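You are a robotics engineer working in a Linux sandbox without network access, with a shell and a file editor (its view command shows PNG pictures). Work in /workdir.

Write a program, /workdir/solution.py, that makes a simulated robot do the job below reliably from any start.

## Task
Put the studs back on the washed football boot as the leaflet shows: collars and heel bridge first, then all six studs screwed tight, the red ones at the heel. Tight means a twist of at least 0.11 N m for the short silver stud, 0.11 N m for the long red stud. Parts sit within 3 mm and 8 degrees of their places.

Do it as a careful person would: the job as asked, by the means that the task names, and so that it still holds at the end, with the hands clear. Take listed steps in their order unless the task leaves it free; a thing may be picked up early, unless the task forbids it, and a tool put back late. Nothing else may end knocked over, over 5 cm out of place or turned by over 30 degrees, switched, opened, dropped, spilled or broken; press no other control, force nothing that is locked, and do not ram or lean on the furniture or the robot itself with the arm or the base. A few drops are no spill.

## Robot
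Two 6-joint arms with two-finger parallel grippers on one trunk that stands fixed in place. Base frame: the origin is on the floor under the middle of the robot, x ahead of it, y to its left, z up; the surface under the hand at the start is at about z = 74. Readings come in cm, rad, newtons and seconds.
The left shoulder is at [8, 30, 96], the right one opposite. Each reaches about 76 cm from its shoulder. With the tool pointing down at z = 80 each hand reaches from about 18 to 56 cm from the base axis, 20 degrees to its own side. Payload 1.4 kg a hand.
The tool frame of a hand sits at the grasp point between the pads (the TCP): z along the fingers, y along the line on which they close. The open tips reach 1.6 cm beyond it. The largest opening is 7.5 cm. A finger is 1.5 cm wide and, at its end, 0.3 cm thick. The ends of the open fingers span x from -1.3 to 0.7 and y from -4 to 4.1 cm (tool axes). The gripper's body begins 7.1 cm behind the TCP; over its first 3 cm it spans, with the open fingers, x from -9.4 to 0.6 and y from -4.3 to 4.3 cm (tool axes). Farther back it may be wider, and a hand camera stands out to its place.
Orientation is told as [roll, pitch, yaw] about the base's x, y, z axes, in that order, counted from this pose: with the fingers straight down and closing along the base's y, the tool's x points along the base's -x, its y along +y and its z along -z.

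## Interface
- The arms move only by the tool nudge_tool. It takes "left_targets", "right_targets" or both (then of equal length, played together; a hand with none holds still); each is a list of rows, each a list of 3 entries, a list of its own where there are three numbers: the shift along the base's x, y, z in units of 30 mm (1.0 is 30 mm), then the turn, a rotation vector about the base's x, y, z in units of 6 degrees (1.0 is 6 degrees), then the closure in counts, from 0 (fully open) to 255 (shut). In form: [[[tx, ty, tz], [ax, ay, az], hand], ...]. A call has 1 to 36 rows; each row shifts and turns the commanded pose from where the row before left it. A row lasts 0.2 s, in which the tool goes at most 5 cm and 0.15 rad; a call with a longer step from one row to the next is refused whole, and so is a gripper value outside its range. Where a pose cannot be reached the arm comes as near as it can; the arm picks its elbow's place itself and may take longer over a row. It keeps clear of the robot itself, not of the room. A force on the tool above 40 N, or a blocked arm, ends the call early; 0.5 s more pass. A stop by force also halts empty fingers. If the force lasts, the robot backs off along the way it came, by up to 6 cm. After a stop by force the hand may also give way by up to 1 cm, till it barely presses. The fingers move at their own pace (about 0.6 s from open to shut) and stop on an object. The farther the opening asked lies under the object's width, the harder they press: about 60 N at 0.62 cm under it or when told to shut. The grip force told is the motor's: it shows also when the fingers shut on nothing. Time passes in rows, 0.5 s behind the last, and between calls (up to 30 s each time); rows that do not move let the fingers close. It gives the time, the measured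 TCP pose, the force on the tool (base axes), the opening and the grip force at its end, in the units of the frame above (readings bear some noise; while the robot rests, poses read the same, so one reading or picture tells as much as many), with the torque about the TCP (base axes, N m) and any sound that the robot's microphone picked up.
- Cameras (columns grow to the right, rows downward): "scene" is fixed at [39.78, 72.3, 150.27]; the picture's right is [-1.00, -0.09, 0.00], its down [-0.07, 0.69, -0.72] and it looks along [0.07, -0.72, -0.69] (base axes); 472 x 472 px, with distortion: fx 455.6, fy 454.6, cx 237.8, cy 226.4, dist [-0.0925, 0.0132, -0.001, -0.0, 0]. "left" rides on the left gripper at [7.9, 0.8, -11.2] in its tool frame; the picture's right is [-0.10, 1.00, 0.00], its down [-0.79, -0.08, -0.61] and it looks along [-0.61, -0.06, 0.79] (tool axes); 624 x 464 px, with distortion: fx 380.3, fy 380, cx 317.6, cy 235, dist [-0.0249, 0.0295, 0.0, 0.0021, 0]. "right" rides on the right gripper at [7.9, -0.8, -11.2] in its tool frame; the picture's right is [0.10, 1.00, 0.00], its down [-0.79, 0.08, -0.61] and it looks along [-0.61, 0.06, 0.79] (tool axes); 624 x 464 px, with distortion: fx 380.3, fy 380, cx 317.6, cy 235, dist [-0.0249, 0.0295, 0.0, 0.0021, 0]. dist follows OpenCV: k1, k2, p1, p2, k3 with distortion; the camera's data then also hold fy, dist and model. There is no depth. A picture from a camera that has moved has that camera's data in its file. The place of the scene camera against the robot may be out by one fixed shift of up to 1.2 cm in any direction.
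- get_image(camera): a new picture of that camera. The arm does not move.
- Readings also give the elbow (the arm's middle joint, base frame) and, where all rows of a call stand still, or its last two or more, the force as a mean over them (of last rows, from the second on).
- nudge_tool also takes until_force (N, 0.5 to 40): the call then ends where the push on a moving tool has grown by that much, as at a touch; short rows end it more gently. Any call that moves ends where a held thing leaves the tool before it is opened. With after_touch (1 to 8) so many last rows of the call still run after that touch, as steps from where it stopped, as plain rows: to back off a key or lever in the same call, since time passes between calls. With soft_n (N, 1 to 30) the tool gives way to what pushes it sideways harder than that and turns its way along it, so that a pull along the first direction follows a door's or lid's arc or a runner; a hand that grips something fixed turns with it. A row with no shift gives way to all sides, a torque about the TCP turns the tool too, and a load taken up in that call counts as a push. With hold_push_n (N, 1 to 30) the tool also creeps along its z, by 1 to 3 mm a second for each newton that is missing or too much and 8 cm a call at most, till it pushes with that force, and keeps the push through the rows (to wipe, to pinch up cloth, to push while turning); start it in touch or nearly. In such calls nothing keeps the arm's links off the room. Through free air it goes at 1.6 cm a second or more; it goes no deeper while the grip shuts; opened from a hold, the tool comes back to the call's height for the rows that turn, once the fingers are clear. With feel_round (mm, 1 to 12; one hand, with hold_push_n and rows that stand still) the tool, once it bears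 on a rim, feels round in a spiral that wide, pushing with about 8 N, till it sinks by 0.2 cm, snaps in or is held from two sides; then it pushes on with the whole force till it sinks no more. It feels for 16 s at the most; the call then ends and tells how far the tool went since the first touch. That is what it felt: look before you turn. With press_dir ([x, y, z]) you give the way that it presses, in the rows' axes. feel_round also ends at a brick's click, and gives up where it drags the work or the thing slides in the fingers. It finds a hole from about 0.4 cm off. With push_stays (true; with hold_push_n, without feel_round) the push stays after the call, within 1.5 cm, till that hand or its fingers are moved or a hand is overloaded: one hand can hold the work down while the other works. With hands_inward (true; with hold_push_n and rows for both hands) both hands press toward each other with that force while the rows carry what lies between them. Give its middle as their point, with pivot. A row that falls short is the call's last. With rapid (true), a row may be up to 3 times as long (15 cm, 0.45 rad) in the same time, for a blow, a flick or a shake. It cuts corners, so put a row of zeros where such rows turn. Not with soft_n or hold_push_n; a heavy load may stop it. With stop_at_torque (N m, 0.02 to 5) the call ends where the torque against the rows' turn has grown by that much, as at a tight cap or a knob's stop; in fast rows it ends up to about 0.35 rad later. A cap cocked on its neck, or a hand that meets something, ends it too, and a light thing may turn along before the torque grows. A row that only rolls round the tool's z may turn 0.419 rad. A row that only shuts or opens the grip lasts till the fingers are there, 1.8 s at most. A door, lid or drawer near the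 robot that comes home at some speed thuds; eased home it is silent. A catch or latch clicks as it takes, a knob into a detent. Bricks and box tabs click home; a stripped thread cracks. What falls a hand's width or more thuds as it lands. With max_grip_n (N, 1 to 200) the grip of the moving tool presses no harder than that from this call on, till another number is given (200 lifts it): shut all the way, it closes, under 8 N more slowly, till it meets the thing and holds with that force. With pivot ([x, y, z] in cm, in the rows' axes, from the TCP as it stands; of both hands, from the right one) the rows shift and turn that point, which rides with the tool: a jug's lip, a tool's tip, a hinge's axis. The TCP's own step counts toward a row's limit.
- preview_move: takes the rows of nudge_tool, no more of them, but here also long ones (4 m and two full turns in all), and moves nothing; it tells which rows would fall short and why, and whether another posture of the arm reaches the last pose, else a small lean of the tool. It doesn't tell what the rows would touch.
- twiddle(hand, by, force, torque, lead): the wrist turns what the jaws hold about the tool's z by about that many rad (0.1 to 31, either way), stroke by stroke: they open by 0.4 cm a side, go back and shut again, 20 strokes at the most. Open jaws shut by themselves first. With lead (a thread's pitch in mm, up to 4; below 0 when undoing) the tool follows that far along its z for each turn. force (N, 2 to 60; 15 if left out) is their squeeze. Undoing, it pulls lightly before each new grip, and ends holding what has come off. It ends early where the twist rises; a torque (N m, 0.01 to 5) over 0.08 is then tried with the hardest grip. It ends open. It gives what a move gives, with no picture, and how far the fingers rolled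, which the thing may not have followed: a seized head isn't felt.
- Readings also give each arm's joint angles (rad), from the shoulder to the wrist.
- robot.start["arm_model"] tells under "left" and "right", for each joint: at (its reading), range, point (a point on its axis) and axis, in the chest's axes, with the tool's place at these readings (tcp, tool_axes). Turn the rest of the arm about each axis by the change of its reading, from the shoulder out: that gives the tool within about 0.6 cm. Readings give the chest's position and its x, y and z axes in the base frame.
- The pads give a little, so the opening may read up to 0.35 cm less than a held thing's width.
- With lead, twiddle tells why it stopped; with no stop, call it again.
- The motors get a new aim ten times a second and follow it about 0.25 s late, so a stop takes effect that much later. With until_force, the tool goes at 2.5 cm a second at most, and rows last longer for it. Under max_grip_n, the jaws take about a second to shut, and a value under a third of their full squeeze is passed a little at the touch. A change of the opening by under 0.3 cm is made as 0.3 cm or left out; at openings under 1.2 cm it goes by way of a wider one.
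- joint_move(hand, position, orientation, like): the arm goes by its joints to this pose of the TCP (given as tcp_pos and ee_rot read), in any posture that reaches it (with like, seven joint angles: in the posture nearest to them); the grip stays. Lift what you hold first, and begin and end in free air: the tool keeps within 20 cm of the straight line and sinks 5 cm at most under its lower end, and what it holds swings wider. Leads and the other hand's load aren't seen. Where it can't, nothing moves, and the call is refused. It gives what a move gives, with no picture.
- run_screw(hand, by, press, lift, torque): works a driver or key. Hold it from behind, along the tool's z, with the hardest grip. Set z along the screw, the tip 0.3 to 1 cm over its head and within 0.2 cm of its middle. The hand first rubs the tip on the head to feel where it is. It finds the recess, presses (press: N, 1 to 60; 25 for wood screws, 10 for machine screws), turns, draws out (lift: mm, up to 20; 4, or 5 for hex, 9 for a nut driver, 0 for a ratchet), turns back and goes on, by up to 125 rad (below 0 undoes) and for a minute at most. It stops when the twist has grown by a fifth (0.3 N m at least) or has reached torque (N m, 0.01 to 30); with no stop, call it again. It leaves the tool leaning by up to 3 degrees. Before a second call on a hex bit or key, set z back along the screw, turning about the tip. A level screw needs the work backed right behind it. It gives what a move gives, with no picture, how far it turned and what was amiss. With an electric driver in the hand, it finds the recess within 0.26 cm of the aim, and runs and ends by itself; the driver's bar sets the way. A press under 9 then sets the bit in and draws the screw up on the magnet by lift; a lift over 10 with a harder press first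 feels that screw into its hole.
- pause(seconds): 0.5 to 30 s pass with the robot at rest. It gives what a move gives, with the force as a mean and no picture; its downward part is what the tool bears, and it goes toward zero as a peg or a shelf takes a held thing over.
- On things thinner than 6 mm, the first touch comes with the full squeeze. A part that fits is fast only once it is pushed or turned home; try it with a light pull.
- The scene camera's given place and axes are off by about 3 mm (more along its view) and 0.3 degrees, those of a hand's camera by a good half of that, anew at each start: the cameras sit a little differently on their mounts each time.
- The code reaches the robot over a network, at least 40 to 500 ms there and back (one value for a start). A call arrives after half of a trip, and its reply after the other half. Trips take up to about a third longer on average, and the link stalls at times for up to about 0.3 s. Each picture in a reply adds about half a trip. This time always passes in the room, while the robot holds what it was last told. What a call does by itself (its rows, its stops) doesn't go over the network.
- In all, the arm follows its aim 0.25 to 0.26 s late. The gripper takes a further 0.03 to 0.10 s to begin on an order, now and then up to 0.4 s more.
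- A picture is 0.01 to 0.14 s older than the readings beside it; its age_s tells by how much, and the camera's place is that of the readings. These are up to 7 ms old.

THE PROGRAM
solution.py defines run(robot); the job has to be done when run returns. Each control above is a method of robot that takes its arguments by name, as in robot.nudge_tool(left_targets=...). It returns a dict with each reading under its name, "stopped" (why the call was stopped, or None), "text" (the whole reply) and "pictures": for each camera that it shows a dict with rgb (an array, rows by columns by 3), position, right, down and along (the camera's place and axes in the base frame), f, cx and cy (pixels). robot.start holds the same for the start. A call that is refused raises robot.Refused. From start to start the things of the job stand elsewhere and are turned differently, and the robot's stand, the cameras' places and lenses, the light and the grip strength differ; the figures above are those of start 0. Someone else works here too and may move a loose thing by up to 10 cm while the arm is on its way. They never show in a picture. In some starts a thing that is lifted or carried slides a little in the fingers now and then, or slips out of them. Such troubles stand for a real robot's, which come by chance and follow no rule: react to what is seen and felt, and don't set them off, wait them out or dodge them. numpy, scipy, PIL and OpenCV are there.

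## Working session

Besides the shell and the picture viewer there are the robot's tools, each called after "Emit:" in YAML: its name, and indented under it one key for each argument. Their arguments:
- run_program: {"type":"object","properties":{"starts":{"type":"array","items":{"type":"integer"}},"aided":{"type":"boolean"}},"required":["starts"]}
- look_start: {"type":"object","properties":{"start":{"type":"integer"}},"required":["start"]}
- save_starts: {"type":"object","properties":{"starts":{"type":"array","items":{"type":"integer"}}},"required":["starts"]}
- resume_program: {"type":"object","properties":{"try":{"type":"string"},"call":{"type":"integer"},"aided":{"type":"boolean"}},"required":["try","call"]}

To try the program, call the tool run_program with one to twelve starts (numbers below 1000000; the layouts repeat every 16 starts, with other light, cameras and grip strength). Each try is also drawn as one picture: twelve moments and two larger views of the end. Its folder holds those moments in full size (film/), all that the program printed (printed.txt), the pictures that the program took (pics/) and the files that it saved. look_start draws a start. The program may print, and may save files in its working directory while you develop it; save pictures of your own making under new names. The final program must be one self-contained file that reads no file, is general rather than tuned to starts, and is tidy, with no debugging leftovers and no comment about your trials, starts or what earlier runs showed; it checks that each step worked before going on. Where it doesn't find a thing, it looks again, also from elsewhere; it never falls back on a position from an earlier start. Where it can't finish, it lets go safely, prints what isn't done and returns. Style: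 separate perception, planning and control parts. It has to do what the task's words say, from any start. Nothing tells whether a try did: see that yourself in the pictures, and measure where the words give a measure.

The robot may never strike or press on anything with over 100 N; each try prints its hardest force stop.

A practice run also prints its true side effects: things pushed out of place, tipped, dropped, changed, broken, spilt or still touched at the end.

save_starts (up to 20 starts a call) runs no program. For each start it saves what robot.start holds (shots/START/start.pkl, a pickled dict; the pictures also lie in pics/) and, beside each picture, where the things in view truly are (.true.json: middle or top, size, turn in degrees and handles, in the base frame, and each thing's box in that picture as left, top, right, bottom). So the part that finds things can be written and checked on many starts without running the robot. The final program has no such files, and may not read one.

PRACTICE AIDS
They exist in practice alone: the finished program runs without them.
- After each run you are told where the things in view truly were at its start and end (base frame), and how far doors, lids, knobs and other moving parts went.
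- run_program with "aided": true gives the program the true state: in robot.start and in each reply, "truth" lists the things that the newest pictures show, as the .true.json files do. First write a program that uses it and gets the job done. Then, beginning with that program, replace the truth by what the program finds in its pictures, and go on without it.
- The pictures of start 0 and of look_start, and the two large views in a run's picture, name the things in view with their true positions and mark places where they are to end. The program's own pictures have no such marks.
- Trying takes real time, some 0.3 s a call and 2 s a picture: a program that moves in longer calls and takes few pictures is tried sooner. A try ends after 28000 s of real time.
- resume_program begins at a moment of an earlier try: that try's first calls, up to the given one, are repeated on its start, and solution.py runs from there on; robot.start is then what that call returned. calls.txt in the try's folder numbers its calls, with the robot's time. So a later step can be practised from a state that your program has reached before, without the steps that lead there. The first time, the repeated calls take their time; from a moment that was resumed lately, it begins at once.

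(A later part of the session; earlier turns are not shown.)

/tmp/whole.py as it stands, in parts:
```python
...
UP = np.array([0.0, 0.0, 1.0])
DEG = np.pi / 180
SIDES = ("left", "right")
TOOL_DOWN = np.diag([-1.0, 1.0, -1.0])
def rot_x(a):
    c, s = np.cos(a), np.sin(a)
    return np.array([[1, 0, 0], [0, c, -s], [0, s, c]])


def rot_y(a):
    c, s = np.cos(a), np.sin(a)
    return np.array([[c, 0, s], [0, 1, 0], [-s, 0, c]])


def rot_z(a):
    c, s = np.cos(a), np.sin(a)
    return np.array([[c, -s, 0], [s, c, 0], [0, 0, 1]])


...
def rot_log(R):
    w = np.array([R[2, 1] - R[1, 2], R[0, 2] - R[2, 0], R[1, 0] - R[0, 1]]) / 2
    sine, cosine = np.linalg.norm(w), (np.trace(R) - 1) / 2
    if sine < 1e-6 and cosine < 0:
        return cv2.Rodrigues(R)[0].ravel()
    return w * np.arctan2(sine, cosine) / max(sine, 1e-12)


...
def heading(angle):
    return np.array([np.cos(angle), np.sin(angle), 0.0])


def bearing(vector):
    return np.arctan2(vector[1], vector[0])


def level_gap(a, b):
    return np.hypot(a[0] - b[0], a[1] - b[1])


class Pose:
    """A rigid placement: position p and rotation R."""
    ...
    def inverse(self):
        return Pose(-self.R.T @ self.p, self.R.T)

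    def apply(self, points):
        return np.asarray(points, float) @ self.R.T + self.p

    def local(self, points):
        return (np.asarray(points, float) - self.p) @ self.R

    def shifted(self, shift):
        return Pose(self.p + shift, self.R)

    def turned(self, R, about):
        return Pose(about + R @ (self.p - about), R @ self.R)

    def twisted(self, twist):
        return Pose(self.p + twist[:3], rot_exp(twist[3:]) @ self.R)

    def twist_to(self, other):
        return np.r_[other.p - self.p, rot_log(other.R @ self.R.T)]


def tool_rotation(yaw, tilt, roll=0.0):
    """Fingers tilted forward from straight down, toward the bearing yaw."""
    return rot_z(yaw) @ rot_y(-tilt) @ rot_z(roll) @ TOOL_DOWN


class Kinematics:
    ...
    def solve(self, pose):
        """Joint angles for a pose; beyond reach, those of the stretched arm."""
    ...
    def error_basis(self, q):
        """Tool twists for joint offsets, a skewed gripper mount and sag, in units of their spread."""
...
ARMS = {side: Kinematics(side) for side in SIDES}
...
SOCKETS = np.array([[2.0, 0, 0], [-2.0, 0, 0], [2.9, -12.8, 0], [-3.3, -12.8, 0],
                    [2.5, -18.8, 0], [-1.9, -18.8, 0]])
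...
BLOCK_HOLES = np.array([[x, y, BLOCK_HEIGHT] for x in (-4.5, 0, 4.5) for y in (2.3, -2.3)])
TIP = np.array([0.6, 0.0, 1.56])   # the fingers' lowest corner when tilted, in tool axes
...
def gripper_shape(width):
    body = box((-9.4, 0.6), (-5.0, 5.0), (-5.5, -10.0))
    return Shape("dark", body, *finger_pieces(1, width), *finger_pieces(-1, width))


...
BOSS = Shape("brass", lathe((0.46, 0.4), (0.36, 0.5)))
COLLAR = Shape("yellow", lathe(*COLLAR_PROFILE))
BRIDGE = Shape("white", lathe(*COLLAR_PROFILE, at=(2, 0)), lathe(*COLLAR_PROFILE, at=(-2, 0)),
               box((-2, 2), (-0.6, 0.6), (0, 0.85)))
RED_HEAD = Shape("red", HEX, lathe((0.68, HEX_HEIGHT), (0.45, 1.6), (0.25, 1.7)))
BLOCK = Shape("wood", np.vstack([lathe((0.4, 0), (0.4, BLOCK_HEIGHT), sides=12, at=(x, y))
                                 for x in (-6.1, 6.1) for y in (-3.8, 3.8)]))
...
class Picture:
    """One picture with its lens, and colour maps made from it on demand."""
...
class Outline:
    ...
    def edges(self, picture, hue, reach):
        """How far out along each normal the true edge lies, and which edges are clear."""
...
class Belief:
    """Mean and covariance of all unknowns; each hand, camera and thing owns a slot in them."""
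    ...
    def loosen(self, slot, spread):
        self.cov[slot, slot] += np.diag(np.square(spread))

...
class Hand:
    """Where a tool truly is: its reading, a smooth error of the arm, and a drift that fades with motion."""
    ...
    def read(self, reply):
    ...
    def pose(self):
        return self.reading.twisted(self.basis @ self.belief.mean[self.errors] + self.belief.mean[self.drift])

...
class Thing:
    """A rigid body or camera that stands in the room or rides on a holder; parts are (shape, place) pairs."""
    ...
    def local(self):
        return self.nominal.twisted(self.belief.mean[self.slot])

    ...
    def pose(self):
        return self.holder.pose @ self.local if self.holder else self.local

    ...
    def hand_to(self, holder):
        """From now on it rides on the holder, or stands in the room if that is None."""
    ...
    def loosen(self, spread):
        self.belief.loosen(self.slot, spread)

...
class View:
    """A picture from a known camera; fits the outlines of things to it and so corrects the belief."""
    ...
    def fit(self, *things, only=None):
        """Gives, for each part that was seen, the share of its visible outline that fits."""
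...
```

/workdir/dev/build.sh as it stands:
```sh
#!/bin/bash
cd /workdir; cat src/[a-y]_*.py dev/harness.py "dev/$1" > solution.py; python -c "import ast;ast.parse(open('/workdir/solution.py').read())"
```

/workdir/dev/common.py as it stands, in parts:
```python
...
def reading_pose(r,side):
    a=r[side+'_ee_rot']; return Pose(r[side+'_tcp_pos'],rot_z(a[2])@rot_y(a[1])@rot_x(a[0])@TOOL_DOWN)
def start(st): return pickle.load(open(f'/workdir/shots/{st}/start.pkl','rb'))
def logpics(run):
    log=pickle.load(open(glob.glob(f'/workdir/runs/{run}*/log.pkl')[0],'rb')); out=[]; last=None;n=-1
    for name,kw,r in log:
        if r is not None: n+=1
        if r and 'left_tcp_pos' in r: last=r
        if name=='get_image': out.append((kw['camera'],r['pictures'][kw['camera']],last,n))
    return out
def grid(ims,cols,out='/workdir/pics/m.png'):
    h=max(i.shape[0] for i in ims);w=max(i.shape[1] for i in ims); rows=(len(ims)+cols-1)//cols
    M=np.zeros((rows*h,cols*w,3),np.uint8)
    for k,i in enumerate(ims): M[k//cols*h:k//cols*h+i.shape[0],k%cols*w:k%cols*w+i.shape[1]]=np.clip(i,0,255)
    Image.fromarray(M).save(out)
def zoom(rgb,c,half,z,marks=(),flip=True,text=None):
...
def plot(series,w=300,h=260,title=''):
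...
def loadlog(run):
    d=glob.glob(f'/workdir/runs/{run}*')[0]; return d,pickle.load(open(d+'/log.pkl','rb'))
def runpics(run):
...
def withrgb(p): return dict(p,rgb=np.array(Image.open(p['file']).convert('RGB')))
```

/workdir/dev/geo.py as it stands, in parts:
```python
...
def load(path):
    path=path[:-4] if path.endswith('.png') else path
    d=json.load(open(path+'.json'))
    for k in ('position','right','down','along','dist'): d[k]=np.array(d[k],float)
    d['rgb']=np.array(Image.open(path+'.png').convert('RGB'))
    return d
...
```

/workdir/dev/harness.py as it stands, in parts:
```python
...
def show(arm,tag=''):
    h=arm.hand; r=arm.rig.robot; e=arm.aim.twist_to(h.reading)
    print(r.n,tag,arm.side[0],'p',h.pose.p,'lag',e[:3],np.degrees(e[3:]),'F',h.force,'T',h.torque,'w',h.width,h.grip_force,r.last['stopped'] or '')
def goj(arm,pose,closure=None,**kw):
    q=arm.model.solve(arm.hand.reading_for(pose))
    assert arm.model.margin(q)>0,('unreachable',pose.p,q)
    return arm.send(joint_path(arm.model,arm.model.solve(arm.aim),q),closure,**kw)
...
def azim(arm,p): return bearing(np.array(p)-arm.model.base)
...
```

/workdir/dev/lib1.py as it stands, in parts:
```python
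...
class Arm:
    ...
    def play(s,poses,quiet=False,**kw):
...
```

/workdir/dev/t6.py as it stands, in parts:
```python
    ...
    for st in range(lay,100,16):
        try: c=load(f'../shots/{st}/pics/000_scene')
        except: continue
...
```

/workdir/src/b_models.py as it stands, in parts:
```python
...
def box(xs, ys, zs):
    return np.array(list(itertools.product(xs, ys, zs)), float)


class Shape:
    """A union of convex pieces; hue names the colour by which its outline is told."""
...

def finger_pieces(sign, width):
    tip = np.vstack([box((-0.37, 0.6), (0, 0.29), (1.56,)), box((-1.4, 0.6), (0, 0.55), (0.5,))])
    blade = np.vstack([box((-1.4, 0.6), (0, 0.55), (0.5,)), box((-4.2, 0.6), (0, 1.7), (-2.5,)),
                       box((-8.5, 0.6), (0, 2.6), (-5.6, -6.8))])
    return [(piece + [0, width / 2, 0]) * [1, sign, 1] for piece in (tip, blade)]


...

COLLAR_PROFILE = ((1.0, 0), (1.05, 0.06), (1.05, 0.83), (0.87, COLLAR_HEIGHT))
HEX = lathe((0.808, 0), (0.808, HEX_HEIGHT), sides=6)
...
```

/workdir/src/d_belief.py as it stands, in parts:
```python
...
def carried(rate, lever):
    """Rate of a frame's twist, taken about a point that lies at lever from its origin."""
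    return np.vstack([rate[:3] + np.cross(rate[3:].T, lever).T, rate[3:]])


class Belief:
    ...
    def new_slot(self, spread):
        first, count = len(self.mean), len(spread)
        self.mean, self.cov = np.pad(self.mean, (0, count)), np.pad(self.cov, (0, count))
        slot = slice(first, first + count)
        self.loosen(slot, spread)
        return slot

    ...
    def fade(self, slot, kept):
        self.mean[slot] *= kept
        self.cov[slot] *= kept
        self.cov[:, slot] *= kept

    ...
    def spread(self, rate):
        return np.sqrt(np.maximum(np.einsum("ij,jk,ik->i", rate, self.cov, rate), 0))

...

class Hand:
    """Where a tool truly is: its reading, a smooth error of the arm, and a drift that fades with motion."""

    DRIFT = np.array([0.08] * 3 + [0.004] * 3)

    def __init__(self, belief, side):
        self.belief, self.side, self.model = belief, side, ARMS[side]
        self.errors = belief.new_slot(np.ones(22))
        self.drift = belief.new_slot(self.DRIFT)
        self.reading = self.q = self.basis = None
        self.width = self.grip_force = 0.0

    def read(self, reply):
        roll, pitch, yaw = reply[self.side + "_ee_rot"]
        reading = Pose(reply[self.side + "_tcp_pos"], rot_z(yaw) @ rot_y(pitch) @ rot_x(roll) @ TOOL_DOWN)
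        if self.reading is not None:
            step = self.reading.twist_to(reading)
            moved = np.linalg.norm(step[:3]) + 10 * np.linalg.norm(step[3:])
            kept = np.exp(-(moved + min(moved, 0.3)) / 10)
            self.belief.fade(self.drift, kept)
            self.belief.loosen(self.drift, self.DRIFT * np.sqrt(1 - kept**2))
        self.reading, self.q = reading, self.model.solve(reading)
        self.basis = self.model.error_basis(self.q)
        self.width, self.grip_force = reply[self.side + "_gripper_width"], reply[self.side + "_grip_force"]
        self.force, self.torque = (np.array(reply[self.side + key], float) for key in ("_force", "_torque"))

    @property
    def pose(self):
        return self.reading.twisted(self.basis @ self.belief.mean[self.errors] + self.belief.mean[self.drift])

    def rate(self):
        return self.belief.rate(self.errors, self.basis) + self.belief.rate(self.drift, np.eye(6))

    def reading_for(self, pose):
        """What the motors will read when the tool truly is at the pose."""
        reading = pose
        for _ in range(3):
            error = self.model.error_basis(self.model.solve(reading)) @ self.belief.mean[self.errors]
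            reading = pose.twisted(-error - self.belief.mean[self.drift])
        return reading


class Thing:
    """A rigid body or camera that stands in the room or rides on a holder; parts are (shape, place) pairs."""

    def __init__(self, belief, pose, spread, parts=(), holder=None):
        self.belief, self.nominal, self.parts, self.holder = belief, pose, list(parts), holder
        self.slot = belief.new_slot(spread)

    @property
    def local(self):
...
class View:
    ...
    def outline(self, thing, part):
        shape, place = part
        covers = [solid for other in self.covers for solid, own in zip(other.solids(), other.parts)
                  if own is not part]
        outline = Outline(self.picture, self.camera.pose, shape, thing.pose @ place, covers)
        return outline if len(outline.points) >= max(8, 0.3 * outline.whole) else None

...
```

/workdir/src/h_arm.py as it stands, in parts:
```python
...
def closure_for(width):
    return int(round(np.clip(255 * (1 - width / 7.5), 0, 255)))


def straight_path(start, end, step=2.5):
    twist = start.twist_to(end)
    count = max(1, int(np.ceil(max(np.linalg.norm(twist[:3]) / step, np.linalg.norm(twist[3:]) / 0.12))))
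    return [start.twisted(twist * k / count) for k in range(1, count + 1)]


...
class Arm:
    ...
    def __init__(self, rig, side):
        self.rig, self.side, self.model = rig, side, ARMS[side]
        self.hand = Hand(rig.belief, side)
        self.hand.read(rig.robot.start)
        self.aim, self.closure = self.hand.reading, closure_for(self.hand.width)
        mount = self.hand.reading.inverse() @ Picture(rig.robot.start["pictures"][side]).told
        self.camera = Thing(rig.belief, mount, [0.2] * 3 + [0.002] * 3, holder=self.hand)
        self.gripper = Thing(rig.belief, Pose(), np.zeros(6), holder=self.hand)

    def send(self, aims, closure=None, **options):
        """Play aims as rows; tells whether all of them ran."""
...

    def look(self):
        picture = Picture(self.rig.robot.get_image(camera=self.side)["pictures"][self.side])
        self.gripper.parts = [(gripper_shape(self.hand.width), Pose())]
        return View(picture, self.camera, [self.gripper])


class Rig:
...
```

View /workdir/pics/m.png

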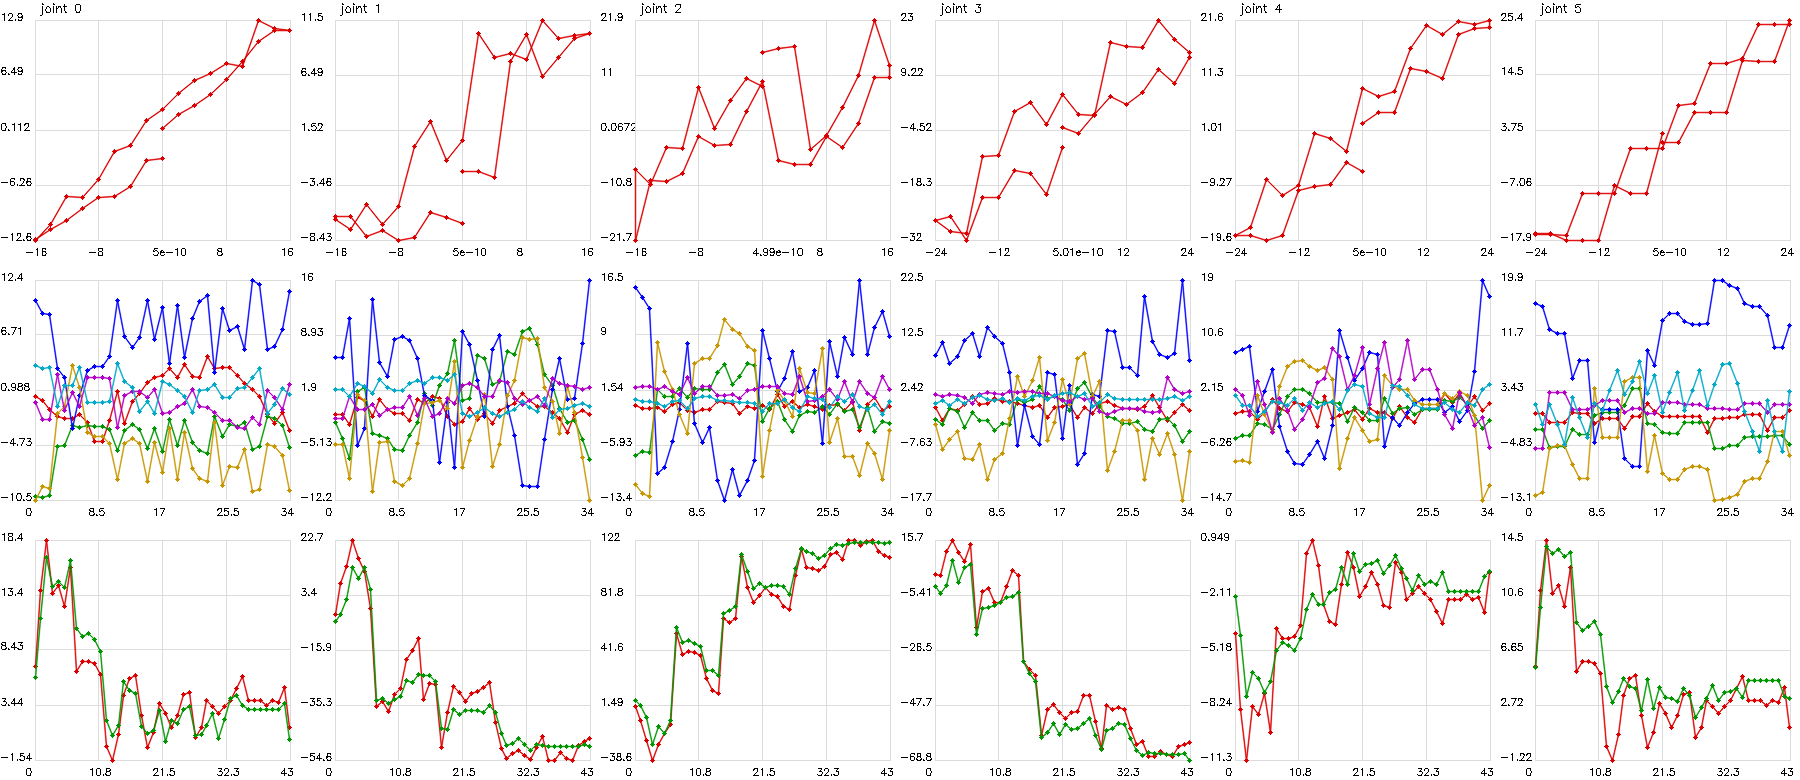

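```bash
cd /workdir/dev; cat > t8.py <<'E'
from common import *
d,log=loadlog('007'); M=ARMS['left']; A=[];A2=[]
for n,kw,r in log:
    if r and 'left_tcp_pos' in r: last=r
    if n=='aim': A.append((Pose(kw['p'],kw['R']),reading_pose(last,'left'),last))
    if n=='aim2': A2.append((Pose(kw['p'],kw['R']),reading_pose(last,'left'),last))
P=runpics('007'); s0=start(2)
mount=reading_pose(s0,'left').inverse()@Picture(s0['pictures']['left']).told
B=Belief(); H=Hand(B,'left'); H.read(s0); cam=Thing(B,mount,[.2]*3+[.002]*3,holder=H)
boot=Thing(B,Pose([49.9,11.5,89.9]),[1,1,.3,0,0,.03],[(BOSS,Pose(p)) for p in SOCKETS])
G=Thing(B,Pose(),np.zeros(6),[(gripper_shape(2.48),Pose())],holder=H)
T=[];TOLD=[]
for i,(c,p,r,n) in enumerate(P):
    H.read(r)
    if i>4: B.loosen(H.drift,[.1]*3+[.003]*3)
    pic=Picture(withrgb(p)); sh=View(pic,cam,[G]).fit(boot)
    if i>=4: T.append(boot.pose.inverse()@H.pose); TOLD.append(pic.told@mount.inverse())
R=rot_z(-bearing(A[0][0].p-M.base))
a=np.array([R@(x[0].p-A[0][0].p) for x in A])*10; r=np.array([R@(x[1].p-A[0][0].p) for x in A])*10; t=np.array([R@x.p for x in T])*10; t+=(r-t).mean(0)
td=np.array([R@(x.p-A[0][0].p) for x in TOLD])*10
F=np.array([R@x[2]['left_force'] for x in A])
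print('told-read',(td-r).std(0),'true-read',(t-r).std(0))
a2=np.array([R@(x[0].p-A[0][0].p) for x in A2])*10; r2=np.array([R@(x[1].p-A[0][0].p) for x in A2])*10
grid([plot([(a[:,k],),(r[:,k],),(t[:,k],)],600,300,'radial lateral z'.split()[k]) for k in range(3)]+[plot([((r-a)[:,k],),((t-r)[:,k],),(F[:,k]/4,)],600,300) for k in range(3)]+[plot([(a2[:,k],),(r2[:,k],)],600,300) for k in range(3)],3)
pickle.dump((A and [(x[0].p,x[0].R,x[1].p,x[1].R,x[2]) for x in A],[(x.p,x.R) for x in T]),open('/tmp/walk.pkl','wb'))
E
python t8.py
```

```text
told-read [0.14 0.47 0.32] true-read [0.19 0.86 0.32]
```

View /workdir/pics/m.png

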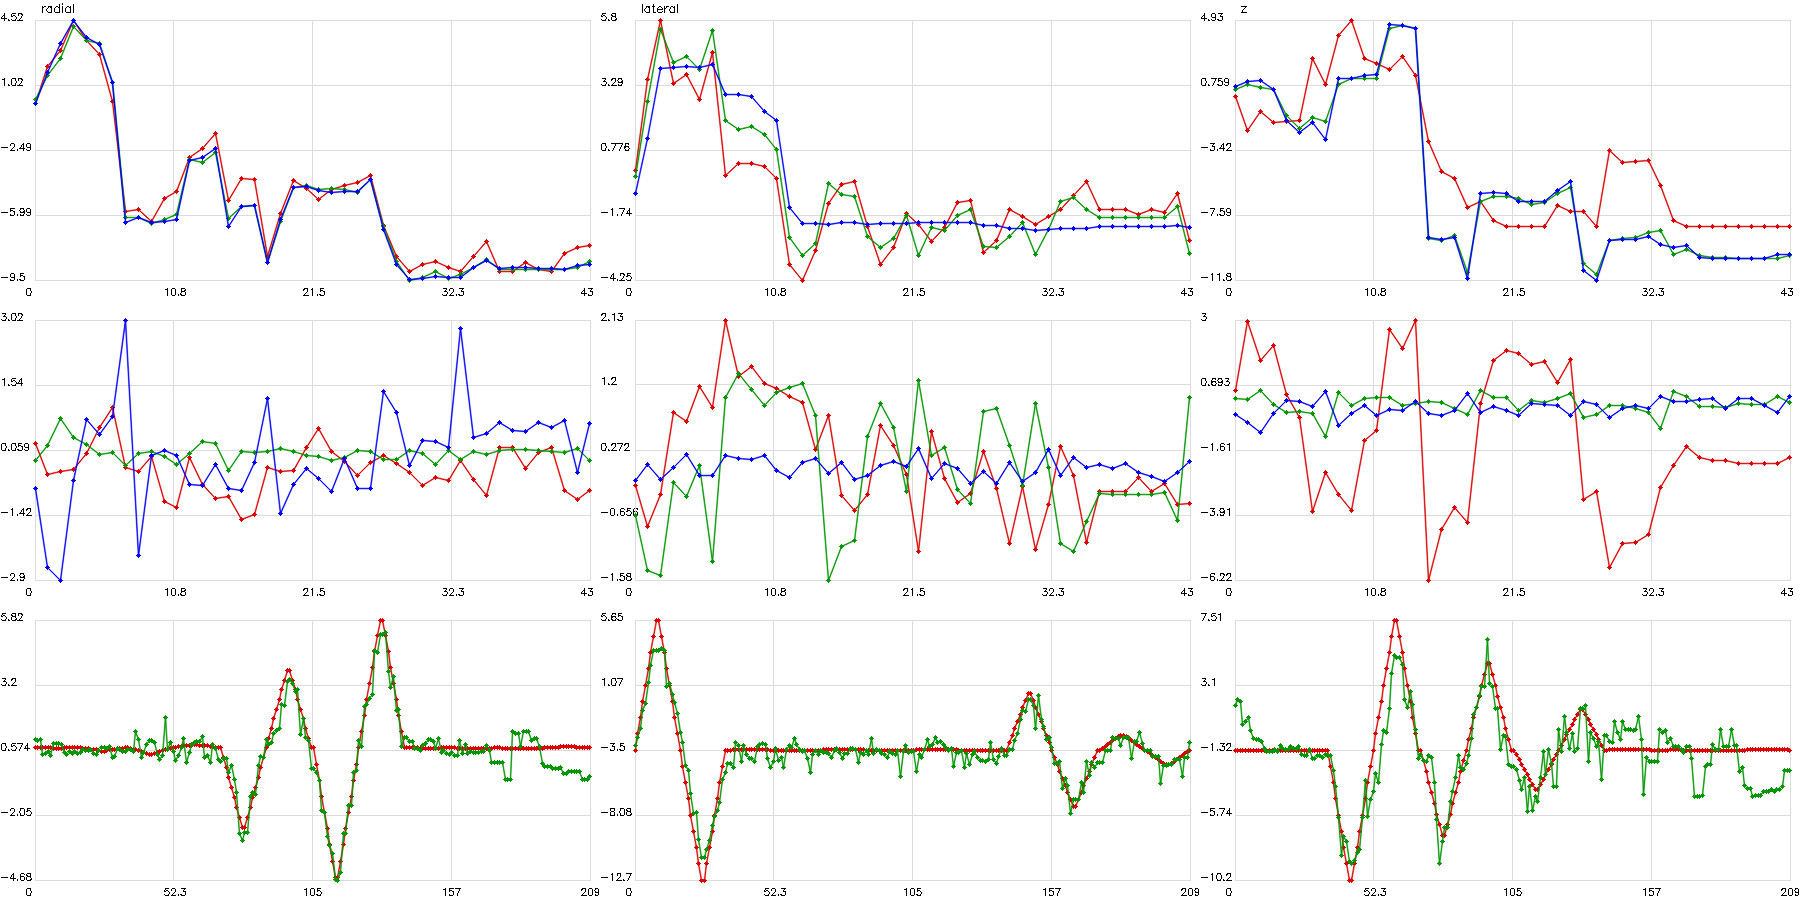

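```bash
cd /workdir/src; python - <<'E'
s=open('b_models.py').read()
old=s[s.index('def finger_pieces'):s.index('COLLAR_PROFILE')]
new='''FINGER_TIP = np.vstack([box((-0.37, 0.6), (0, 0.29), (1.56,)), box((-1.4, 0.6), (0, 0.52), (0.5,))])
FINGER_BLADE = np.vstack([box((-1.4, 0.6), (0, 0.6), (0.6,)), box((-4.2, 0.6), (0, 1.7), (-2.5,)),
                          box((-8.5, 0.6), (0, 2.6), (-5.6, -6.8))])
FINGERS = [(sign, Shape(hue, piece * [1, sign, 1]))
           for hue, piece in (("dark", FINGER_TIP), (None, FINGER_BLADE)) for sign in (1, -1)]
PALM = Shape(None, box((-9.4, 0.6), (-5.0, 5.0), (-5.5, -10.0)))


def gripper_parts(width):
    return [(shape, Pose([0, sign * width / 2, 0])) for sign, shape in FINGERS] + [(PALM, Pose())]


'''
open('b_models.py','w').write(s.replace(old,new))
s=open('h_arm.py').read()
s=s.replace('''        self.gripper.parts = [(gripper_shape(self.hand.width), Pose())]
''','''        self.hand.move_to(picture.told @ self.mount.inverse())
        self.gripper.parts = gripper_parts(self.hand.width)
''').replace('''        mount = self''','''        self.mount = self''').replace("rig.belief, mount,","rig.belief, self.mount,")
open('h_arm.py','w').write(s)
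s=open('d_belief.py').read()
old=s[s.index('class Hand:'):s.index('class Thing:')]
new='''class Hand:
    """Where a tool truly is: its reading, the arm's smooth error, the swing joint's play, and a drift."""

    DRIFT = np.array([0.06] * 3 + [0.004] * 3)
    PLAY = 0.0028

    def __init__(self, belief, side):
        self.belief, self.side, self.model = belief, side, ARMS[side]
        self.errors = belief.new_slot(np.ones(22))
        self.drift = belief.new_slot(self.DRIFT)
        self.reading = self.q = self.basis = self.force = self.torque = None
        self.width = self.grip_force = self.slack = 0.0

    def read(self, reply):
        roll, pitch, yaw = reply[self.side + "_ee_rot"]
        self.move_to(Pose(reply[self.side + "_tcp_pos"], rot_z(yaw) @ rot_y(pitch) @ rot_x(roll) @ TOOL_DOWN))
        self.width, self.grip_force = reply[self.side + "_gripper_width"], reply[self.side + "_grip_force"]
        self.force, self.torque = (np.array(reply[self.side + key], float) for key in ("_force", "_torque"))

    def move_to(self, reading):
        q = self.model.solve(reading)
        if self.reading is not None:
            step = self.reading.twist_to(reading)
            moved = np.linalg.norm(step[:3]) + 10 * np.linalg.norm(step[3:])
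            kept = np.exp(-(moved + 3 * min(moved, 0.4)) / 10)
            self.belief.fade(self.drift, kept)
            self.belief.loosen(self.drift, self.DRIFT * np.sqrt(1 - kept**2))
            self.slack = np.clip(self.slack - (q[0] - self.q[0]), -self.PLAY, self.PLAY)
        self.reading, self.q, self.basis = reading, q, self.model.error_basis(q)

    @property
    def pose(self):
        twist = self.basis @ self.belief.mean[self.errors] + self.belief.mean[self.drift]
        return self.reading.twisted(twist).turned(rot_z(self.slack), self.model.base)

    def rate(self):
        return self.belief.rate(self.errors, self.basis) + self.belief.rate(self.drift, np.eye(6))

    def reading_for(self, pose):
        """What the motors will read when the tool truly is at the pose, the play aside."""
        reading = pose
        for _ in range(3):
            error = self.model.error_basis(self.model.solve(reading)) @ self.belief.mean[self.errors]
            reading = pose.twisted(-error - self.belief.mean[self.drift])
        return reading


'''
open('d_belief.py','w').write(s.replace(old,new))
E
cd ../dev; cat > t9.py <<'E'
from common import *
offs=[];ims=[]
for st in sorted(map(int,os.listdir('../shots'))):
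    s=start(st)
    for side in SIDES:
        B=Belief(); H=Hand(B,side); H.read(s); pic=Picture(s['pictures'][side])
        cam=Thing(B,H.reading.inverse()@pic.told,[.2]*3+[.002]*3,holder=H); G=Thing(B,Pose(),np.zeros(6),gripper_parts(H.width),holder=H)
        v=View(pic,cam,[G]); sh=v.fit(G); offs.append(B.mean[cam.slot])
        txt=' '.join('%.2f'%x for x in sh.values())
        if len(sh)<2 or min(sh.values())<.85 or st<3:
            print(st,side,txt,B.mean[cam.slot][:3],B.spread(cam.rate()-carried(H.rate(),cam.pose.p-H.pose.p))[:3])
            for part in G.parts[:2]:
                o=v.outline(G,part); d,ok=o.edges(pic,'dark',2)
                ims.append(zoom(s['pictures'][side]['rgb'],o.pixels.mean(0),24,4,[(o.pixels,(255,0,0)),((o.pixels+d[:,None]*o.normals)[ok],(0,255,0))],text=txt))
print(np.mean(offs,0),np.std(offs,0)); grid(ims[:40],8)
E
python t9.py
```

```text
0 left 1.00 1.00 [ 0.07  0.27 -0.33] [0.03 0.03 0.04]
0 right 1.00 0.94 [ 0.41  0.11 -0.29] [0.03 0.03 0.04]
1 left 1.00 [0.09 0.05 0.02] [0.1  0.05 0.16]
1 right 1.00 1.00 [-0.02  0.11  0.15] [0.03 0.03 0.03]
2 left 1.00 1.00 [ 0.28  0.09 -0.13] [0.03 0.03 0.03]
2 right 1.00 1.00 [-0.16  0.36  0.22] [0.03 0.03 0.03]
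3 left 1.00 0.71 [ 0.13 -0.05  0.05] [0.03 0.03 0.04]
5 right 1.00 0.83 [-0.08  0.02  0.09] [0.03 0.03 0.03]
6 left 1.00 [-0.   -0.05  0.06] [0.1  0.06 0.16]
14 left 1.00 [ 0.17 -0.07  0.15] [0.1  0.05 0.16]
15 left 1.00 0.83 [-0.06  0.04  0.05] [0.03 0.03 0.04]
17 left 1.00 [ 0.06 -0.    0.09] [0.1  0.05 0.16]
19 left 1.00 0.76 [ 0.04 -0.14 -0.01] [0.03 0.03 0.04]
21 right 1.00 0.78 [0.21 0.   0.01] [0.03 0.03 0.03]
22 left 1.00 [-0.   -0.09  0.03] [0.09 0.07 0.16]
30 left 1.00 [-0.08  0.    0.02] [0.1  0.05 0.16]
31 left 1.00 0.82 [-0.02 -0.18 -0.04] [0.03 0.03 0.04]
[ 0.01  0.01  0.03  0.   -0.   -0.  ] [0.17 0.12 0.16 0.   0.   0.  ]
```

View /workdir/pics/m.png

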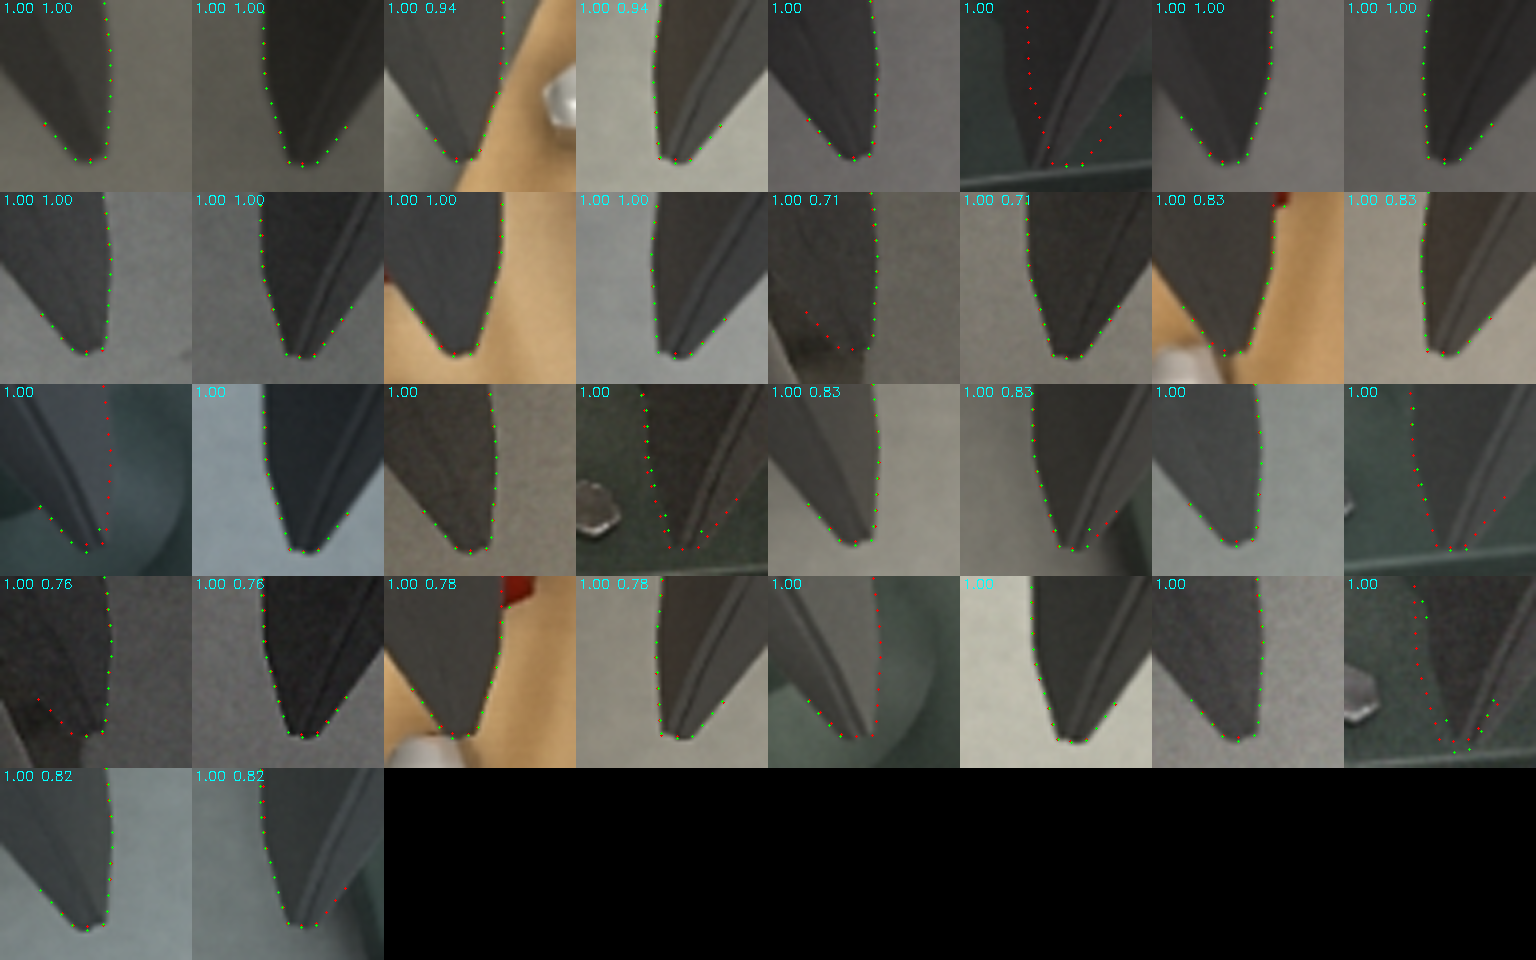

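```bash
cd /workdir/dev; cat > t10.py <<'E'
from common import *
P=logpics('005'); s0=start(2)
B=Belief(); H={s:Hand(B,s) for s in SIDES}; cams={};G={}
for s in SIDES:
    H[s].read(s0); pic=Picture(s0['pictures'][s])
    cams[s]=Thing(B,H[s].reading.inverse()@pic.told,[.2,.2,.2,.002,.002,.002],holder=H[s])
    G[s]=Thing(B,Pose(),np.zeros(6),gripper_parts(7.5),holder=H[s]); View(pic,cams[s],[G[s]]).fit(G[s])
boot=Thing(B,Pose([49.9,11.2,89.9]),[1,1,.5,0,0,.03],[(BOSS,Pose(p)) for p in SOCKETS])
collar=Thing(B,Pose([46.5,28.5,74]),[1.5,1.5,0,0,0,0],[(COLLAR,Pose())])
bridge=Thing(B,Pose([75.6,27.8,74],rot_z(217*DEG)),[.1,.1,0,0,0,.02],[(BRIDGE,Pose())])
block=Thing(B,Pose([44.6,-24.1,74],rot_z(22*DEG)),[.1,.1,0,0,0,.02],[(BLOCK,Pose())]+[(RED_HEAD,Pose(BLOCK_HOLES[k],rot_z((y-22)*DEG))) for k,y in ((4,0),(5,17))])
ims=[]
for i,(c,p,r,n) in enumerate(P):
    if i==13: continue
    for s in SIDES: H[s].read(r)
    G[c].parts=gripper_parts(H[c].width)
    pic=Picture(p); v=View(pic,cams[c],[G[c]])
    T=[boot] if i<28 else [collar,bridge] if i<32 else [block]
    sh=v.fit(*T)
    if i>=28:
        print(i,np.round(list(sh.values()),2),[t.pose.p for t in T],B.mean[H[c].drift][:3],B.mean[cams[c].slot])
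        for t in T:
            for part in t.parts:
                o=v.outline(t,part)
                if o:
                    d,ok=o.edges(pic,part[0].hue,3); half=int(np.ptp(o.pixels,axis=0).max()/2+10)
                    ims.append(zoom(p['rgb'],(o.pixels.min(0)+o.pixels.max(0))/2,half,160/half,[(o.pixels,(255,0,255)),((o.pixels+d[:,None]*o.normals)[ok],(0,255,0))],text='%d'%i))
grid(ims,5)
E
python t10.py
```

```text
28 [0.18] [array([46.5, 28.5, 74. ]), array([75.62, 27.8 , 74.  ])] [-0.01  0.01  0.  ] [ 0.27  0.09 -0.11 -0.   -0.   -0.  ]
29 [0.94] [array([46.5, 28.5, 74. ]), array([75.59, 27.79, 74.  ])] [-0.02  0.   -0.07] [ 0.27  0.09 -0.11 -0.   -0.   -0.  ]
30 [0.04] [array([46.5, 28.5, 74. ]), array([75.61, 27.8 , 74.  ])] [-0.02 -0.04 -0.03] [ 0.27  0.09 -0.11 -0.   -0.   -0.  ]
31 [0.79] [array([46.5, 28.5, 74. ]), array([75.54, 27.79, 74.  ])] [ 0.05 -0.05  0.07] [ 0.27  0.09 -0.11 -0.   -0.   -0.  ]
32 [0.97 0.68 0.64] [array([ 44.55, -24.07,  74.  ])] [ 0.02 -0.01  0.01] [-0.17  0.36  0.24 -0.   -0.   -0.  ]
33 [0.97 0.84] [array([ 44.55, -24.06,  74.  ])] [ 0.02 -0.02 -0.01] [-0.17  0.36  0.24 -0.   -0.   -0.  ]
34 [0.88 0.7  0.88] [array([ 44.56, -24.08,  74.  ])] [ 0.01 -0.    0.05] [-0.17  0.36  0.24 -0.   -0.   -0.  ]
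35 [0.56 0.6 ] [array([ 44.54, -24.08,  74.  ])] [ 0.03 -0.04  0.05] [-0.17  0.36  0.24 -0.   -0.   -0.  ]
```

View /workdir/pics/m.png

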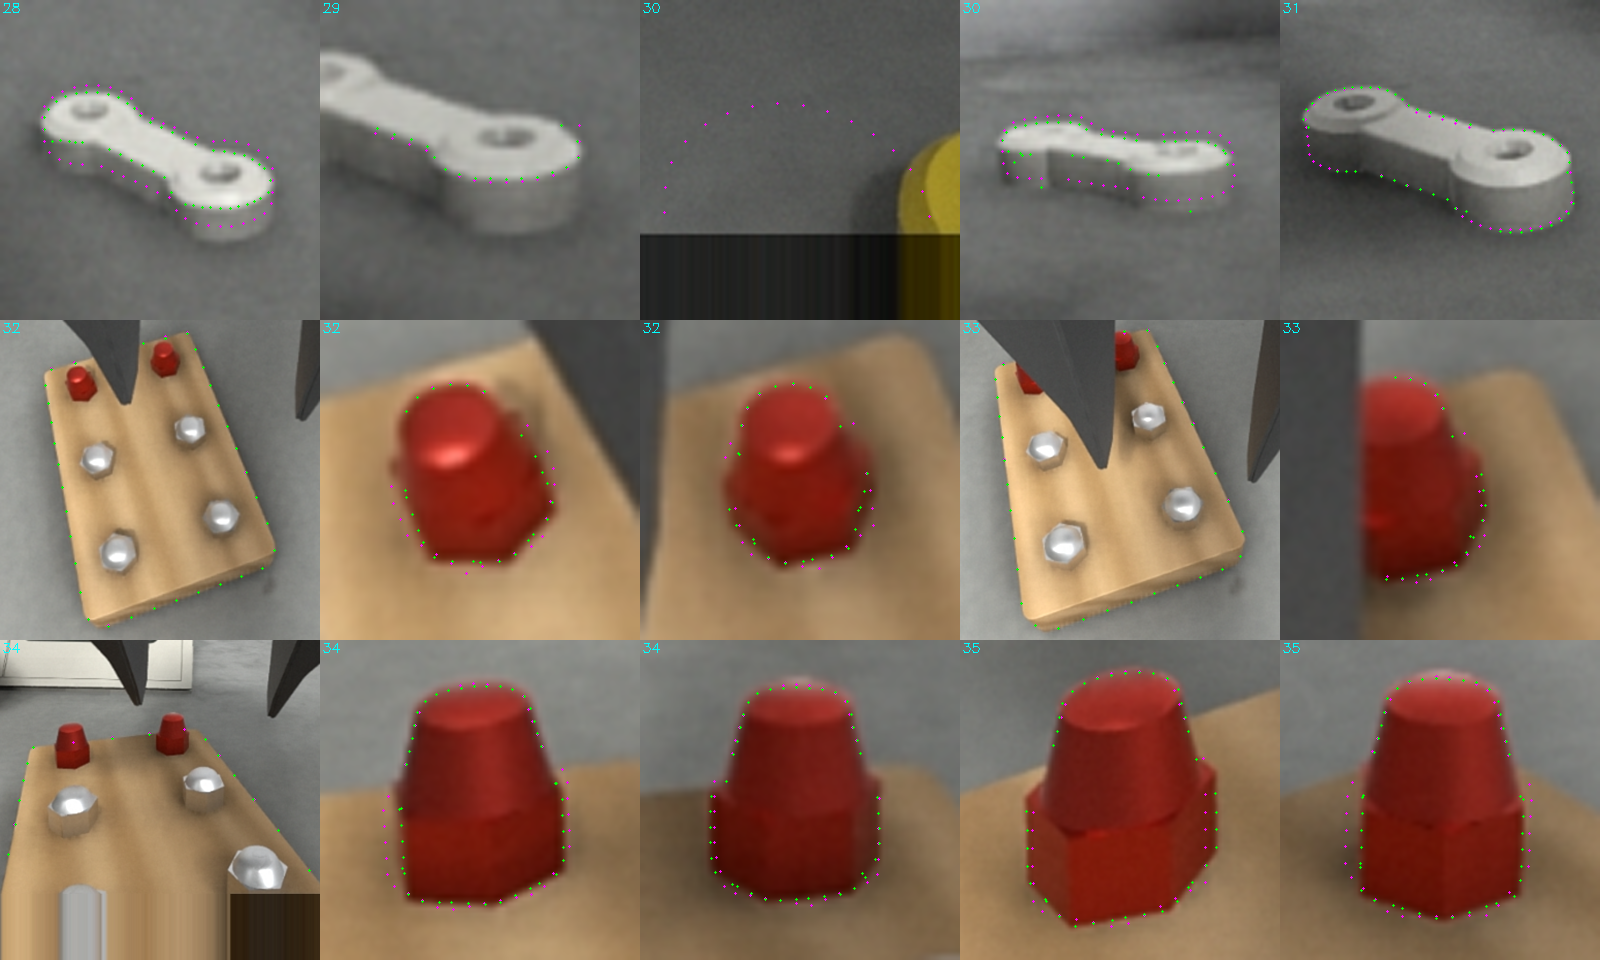

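```bash
cd /workdir/src; python - <<'E'
s=open('h_arm.py').read()
s=s.replace('''    def look(self):''','''    def line(self, pose, closure=None, step=2.5, **options):
        return self.send(straight_path(self.aim, self.hand.reading_for(pose), step), closure, **options)

    def shift(self, shift, step=2.5, **options):
        return self.send(straight_path(self.aim, self.aim.shifted(shift), step), **options)

    def settle(self, pose, level=0.06, height=0.12, tries=6):
        """Trim the aim till the tool rests at the pose, in spite of friction and play."""
        for _ in range(tries):
            here = self.hand.pose
            miss = here.twist_to(pose)
            lever = np.cross(UP, here.p - self.model.base)
            aside = miss[:3] @ lever / np.linalg.norm(lever)
            if np.hypot(*miss[:2]) < level and abs(miss[2]) < height:
                return True
            if abs(aside) > 0.7 * level:
                miss[:3] += lever * (self.hand.slack + np.sign(aside) * self.hand.PLAY)
            miss[3:] *= 0.5
            self.send(straight_path(self.aim, self.aim.twisted(miss)))
        return False

    def look(self):''')
open('h_arm.py','w').write(s)
E
cd ../dev; cat >> harness.py <<'E'
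def grasp_pose(point,yaw,tilt):
    R=tool_rotation(yaw,tilt); return Pose(np.array(point,float)-.12*heading(yaw)-R@TIP,R)
def see(arm,*things,tag=''):
    v=arm.look(); a=[arm.hand.pose.local(t.pose.p) for t in things]; sh=v.fit(*things)
    print(arm.rig.robot.n,tag,'see',np.round(list(sh.values()),2),'jump',[arm.hand.pose.local(t.pose.p)-b for t,b in zip(things,a)]); return v
def truth(robot,name,near):
    for n,kw,r in robot.log[::-1]:
        if r and r.get('truth'):
            T=[t for t in r['truth'] if name in t['name'] and level_gap(t['centre'],near)<3]
            if T: return min(T,key=lambda t:level_gap(t['centre'],near))
class _Pick(_pickle.Pickler):
    def persistent_id(s,o):
        if isinstance(o,Log): return 'robot'
        if isinstance(o,type) and globals().get(o.__name__) is o: return 'g:'+o.__name__
        return _NAMES.get(id(o))
class _Unpick(_pickle.Unpickler):
    def persistent_load(s,k): return s.robot if k=='robot' else _OBJS[k] if k in _OBJS else globals()[k[2:]]
_OBJS={'o:'+k:v for k,v in list(globals().items()) if isinstance(v,Shape)}; _OBJS.update({'a:'+k:v for k,v in ARMS.items()}); _NAMES={id(v):k for k,v in _OBJS.items()}
def checkpoint(robot,state,tag=''):
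    with open('ck_%d.pkl'%robot.n,'wb') as f: _Pick(f).dump(state)
    print('CHECKPOINT',robot.n,tag)
def restore(robot,run,n):
    import glob
    with open(glob.glob('/workdir/runs/%s*/ck_%d.pkl'%(run,n))[0],'rb') as f:
        u=_Unpick(f); u.robot=robot; robot.n=n; return u.load()
E
cat > x2.py <<'E'
def main(robot):
    rig=Rig(robot); B=rig.belief; L,R=rig.arms['left'],rig.arms['right']
    for A in (L,R):
        A.gripper.parts=gripper_parts(7.5); View(Picture(robot.start['pictures'][A.side]),A.camera,[A.gripper]).fit(A.gripper)
    boot=Thing(B,Pose([49.9,11.5,89.9]),[1,1,.3,0,0,.03],[(BOSS,Pose(p)) for p in SOCKETS])
    L.shift([0,0,9]); goj(L,Pose([42,25,101],tool_rotation(-10*DEG,20*DEG)),closure_for(4))
    for p,y,t in (([48,4,99],0,25),([50.5,2,96],30,40),([50.5,2,96],-30,40)):
        goj(L,Pose(p,tool_rotation(azim(L,p)+y*DEG,t*DEG))); see(L,boot)
    goj(L,Pose([42,28,98],tool_rotation(0,20*DEG)))
    c=np.array([43.8,31,74]); tilt=30*DEG
    collar=Thing(B,Pose(c),[.5,.5,0,0,0,0],[(COLLAR,Pose())])
    goj(L,grasp_pose(c+[-2,0,6],0,10*DEG)); see(L,collar)
    print(truth(robot,'collar',c))
    goj(L,grasp_pose(collar.pose.p+[0,0,1.8],0,tilt)); see(L,collar)
    g=lambda h: grasp_pose(collar.pose.p+[0,0,h],0,tilt)
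    L.line(g(.5)); print(L.settle(g(.2))); show(L); see(L,collar); print(L.settle(g(.12))); show(L,'miss %s'%(g(.12).p-L.hand.pose.p))
    L.send([L.aim]*3,255,max_grip_n=15); show(L); collar.hand_to(L.hand); collar.loosen([.1,.1,.1,.03,.03,.03]); print(collar.local.p)
    see(L,collar); L.shift([0,0,5]); see(L,collar); print(collar.local.p, np.degrees(rot_log(collar.pose.R)))
    goj(L,Pose([42,28,97],tool_rotation(0,tilt))); see(L,collar)
    seat=lambda: boot.pose.apply(SOCKETS[3]); yaw=azim(L,seat())
    def over(h): return Pose(seat()+[0,0,h],rot_z(yaw))@collar.local.inverse()
    goj(L,over(4)); see(L,boot,collar); L.line(over(1.2)); see(L,boot,collar)
    print(L.settle(over(.9))); see(L,boot,collar); show(L,'off %s'%(collar.pose.p-seat()))
    print(L.settle(over(.9))); see(L,boot,collar); show(L,'off %s'%(collar.pose.p-seat()))
    checkpoint(robot,(rig,boot,collar))
    for k in range(6):
        L.shift([0,0,-.25]); show(L,'off %s'%(collar.pose.p-seat()))
    see(L,boot,collar); show(L,'off %s'%(collar.pose.p-seat()))
    collar.hand_to(None); L.send([L.aim]*3,closure_for(3.2)); L.shift([0,0,3]); collar.loosen([.1]*3+[.03]*3); see(L,boot,collar); print(collar.pose.p-seat(),truth(robot,'collar',seat()))
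    goj(L,Pose([35,35,100],tool_rotation(10*DEG,tilt)))
    block=Thing(B,Pose([44.6,-24.1,74],rot_z(22*DEG)),[.3,.3,0,0,0,.03],[(BLOCK,Pose())])
    R.send([R.aim],closure_for(3)); see(R,block)
    goj(R,Pose([42,-26,84],tool_rotation(0,10*DEG))); see(R,block)
    hole=lambda: block.pose.apply(BLOCK_HOLES[1]); print(hole(),truth(robot,'silver',hole()))
    yaw=9*DEG; tilt=40*DEG
    g=lambda h: grasp_pose(hole()+[0,0,h],yaw,tilt)
    goj(R,g(3)); see(R,block); R.line(g(.6)); print(R.settle(g(.25))); see(R,block); print(R.settle(g(.15))); show(R,'miss %s'%(g(.15).p-R.hand.pose.p))
    checkpoint(robot,(rig,boot,collar,block))
    R.send([R.aim]*3,255,max_grip_n=15); show(R); see(R,block)
    stud=Thing(B,Pose(hole(),rot_z(yaw)),[.03]*3+[.01]*3); stud.hand_to(R.hand); print(stud.local.p)
    R.shift([0,0,3],step=.5); show(R); see(R,block); print(truth(robot,'silver',hole()))
    goj(R,Pose([40,-22,97],tool_rotation(20*DEG,tilt))); R.look()
    yaw=azim(R,seat())+55*DEG
    def over(h,dy=0): return Pose(seat()+[0,0,1+h],rot_z(yaw+dy))@stud.local.inverse()
    goj(R,over(5,-55*DEG)); see(R,boot,collar); goj(R,over(3)); see(R,boot,collar); R.line(over(1.8)); print(R.settle(over(1.5))); see(R,boot,collar)
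    print(R.settle(over(1.5))); see(R,boot,collar); show(R,'off %s'%(stud.pose.p-seat())); print(stud.pose.p,truth(robot,'silver',seat()),truth(robot,'collar',seat()))
    checkpoint(robot,(rig,boot,collar,block,stud))
    for k in range(6):
        R.shift([0,0,-.25]); show(R,'off %s'%(stud.pose.p-seat()))
    see(R,boot,collar); show(R,'off %s'%(stud.pose.p-seat())); print(truth(robot,'silver',seat()),truth(robot,'collar',seat()))
    checkpoint(robot,(rig,boot,collar,block,stud))
E
./build.sh x2.py
```

```text
(no output)
```

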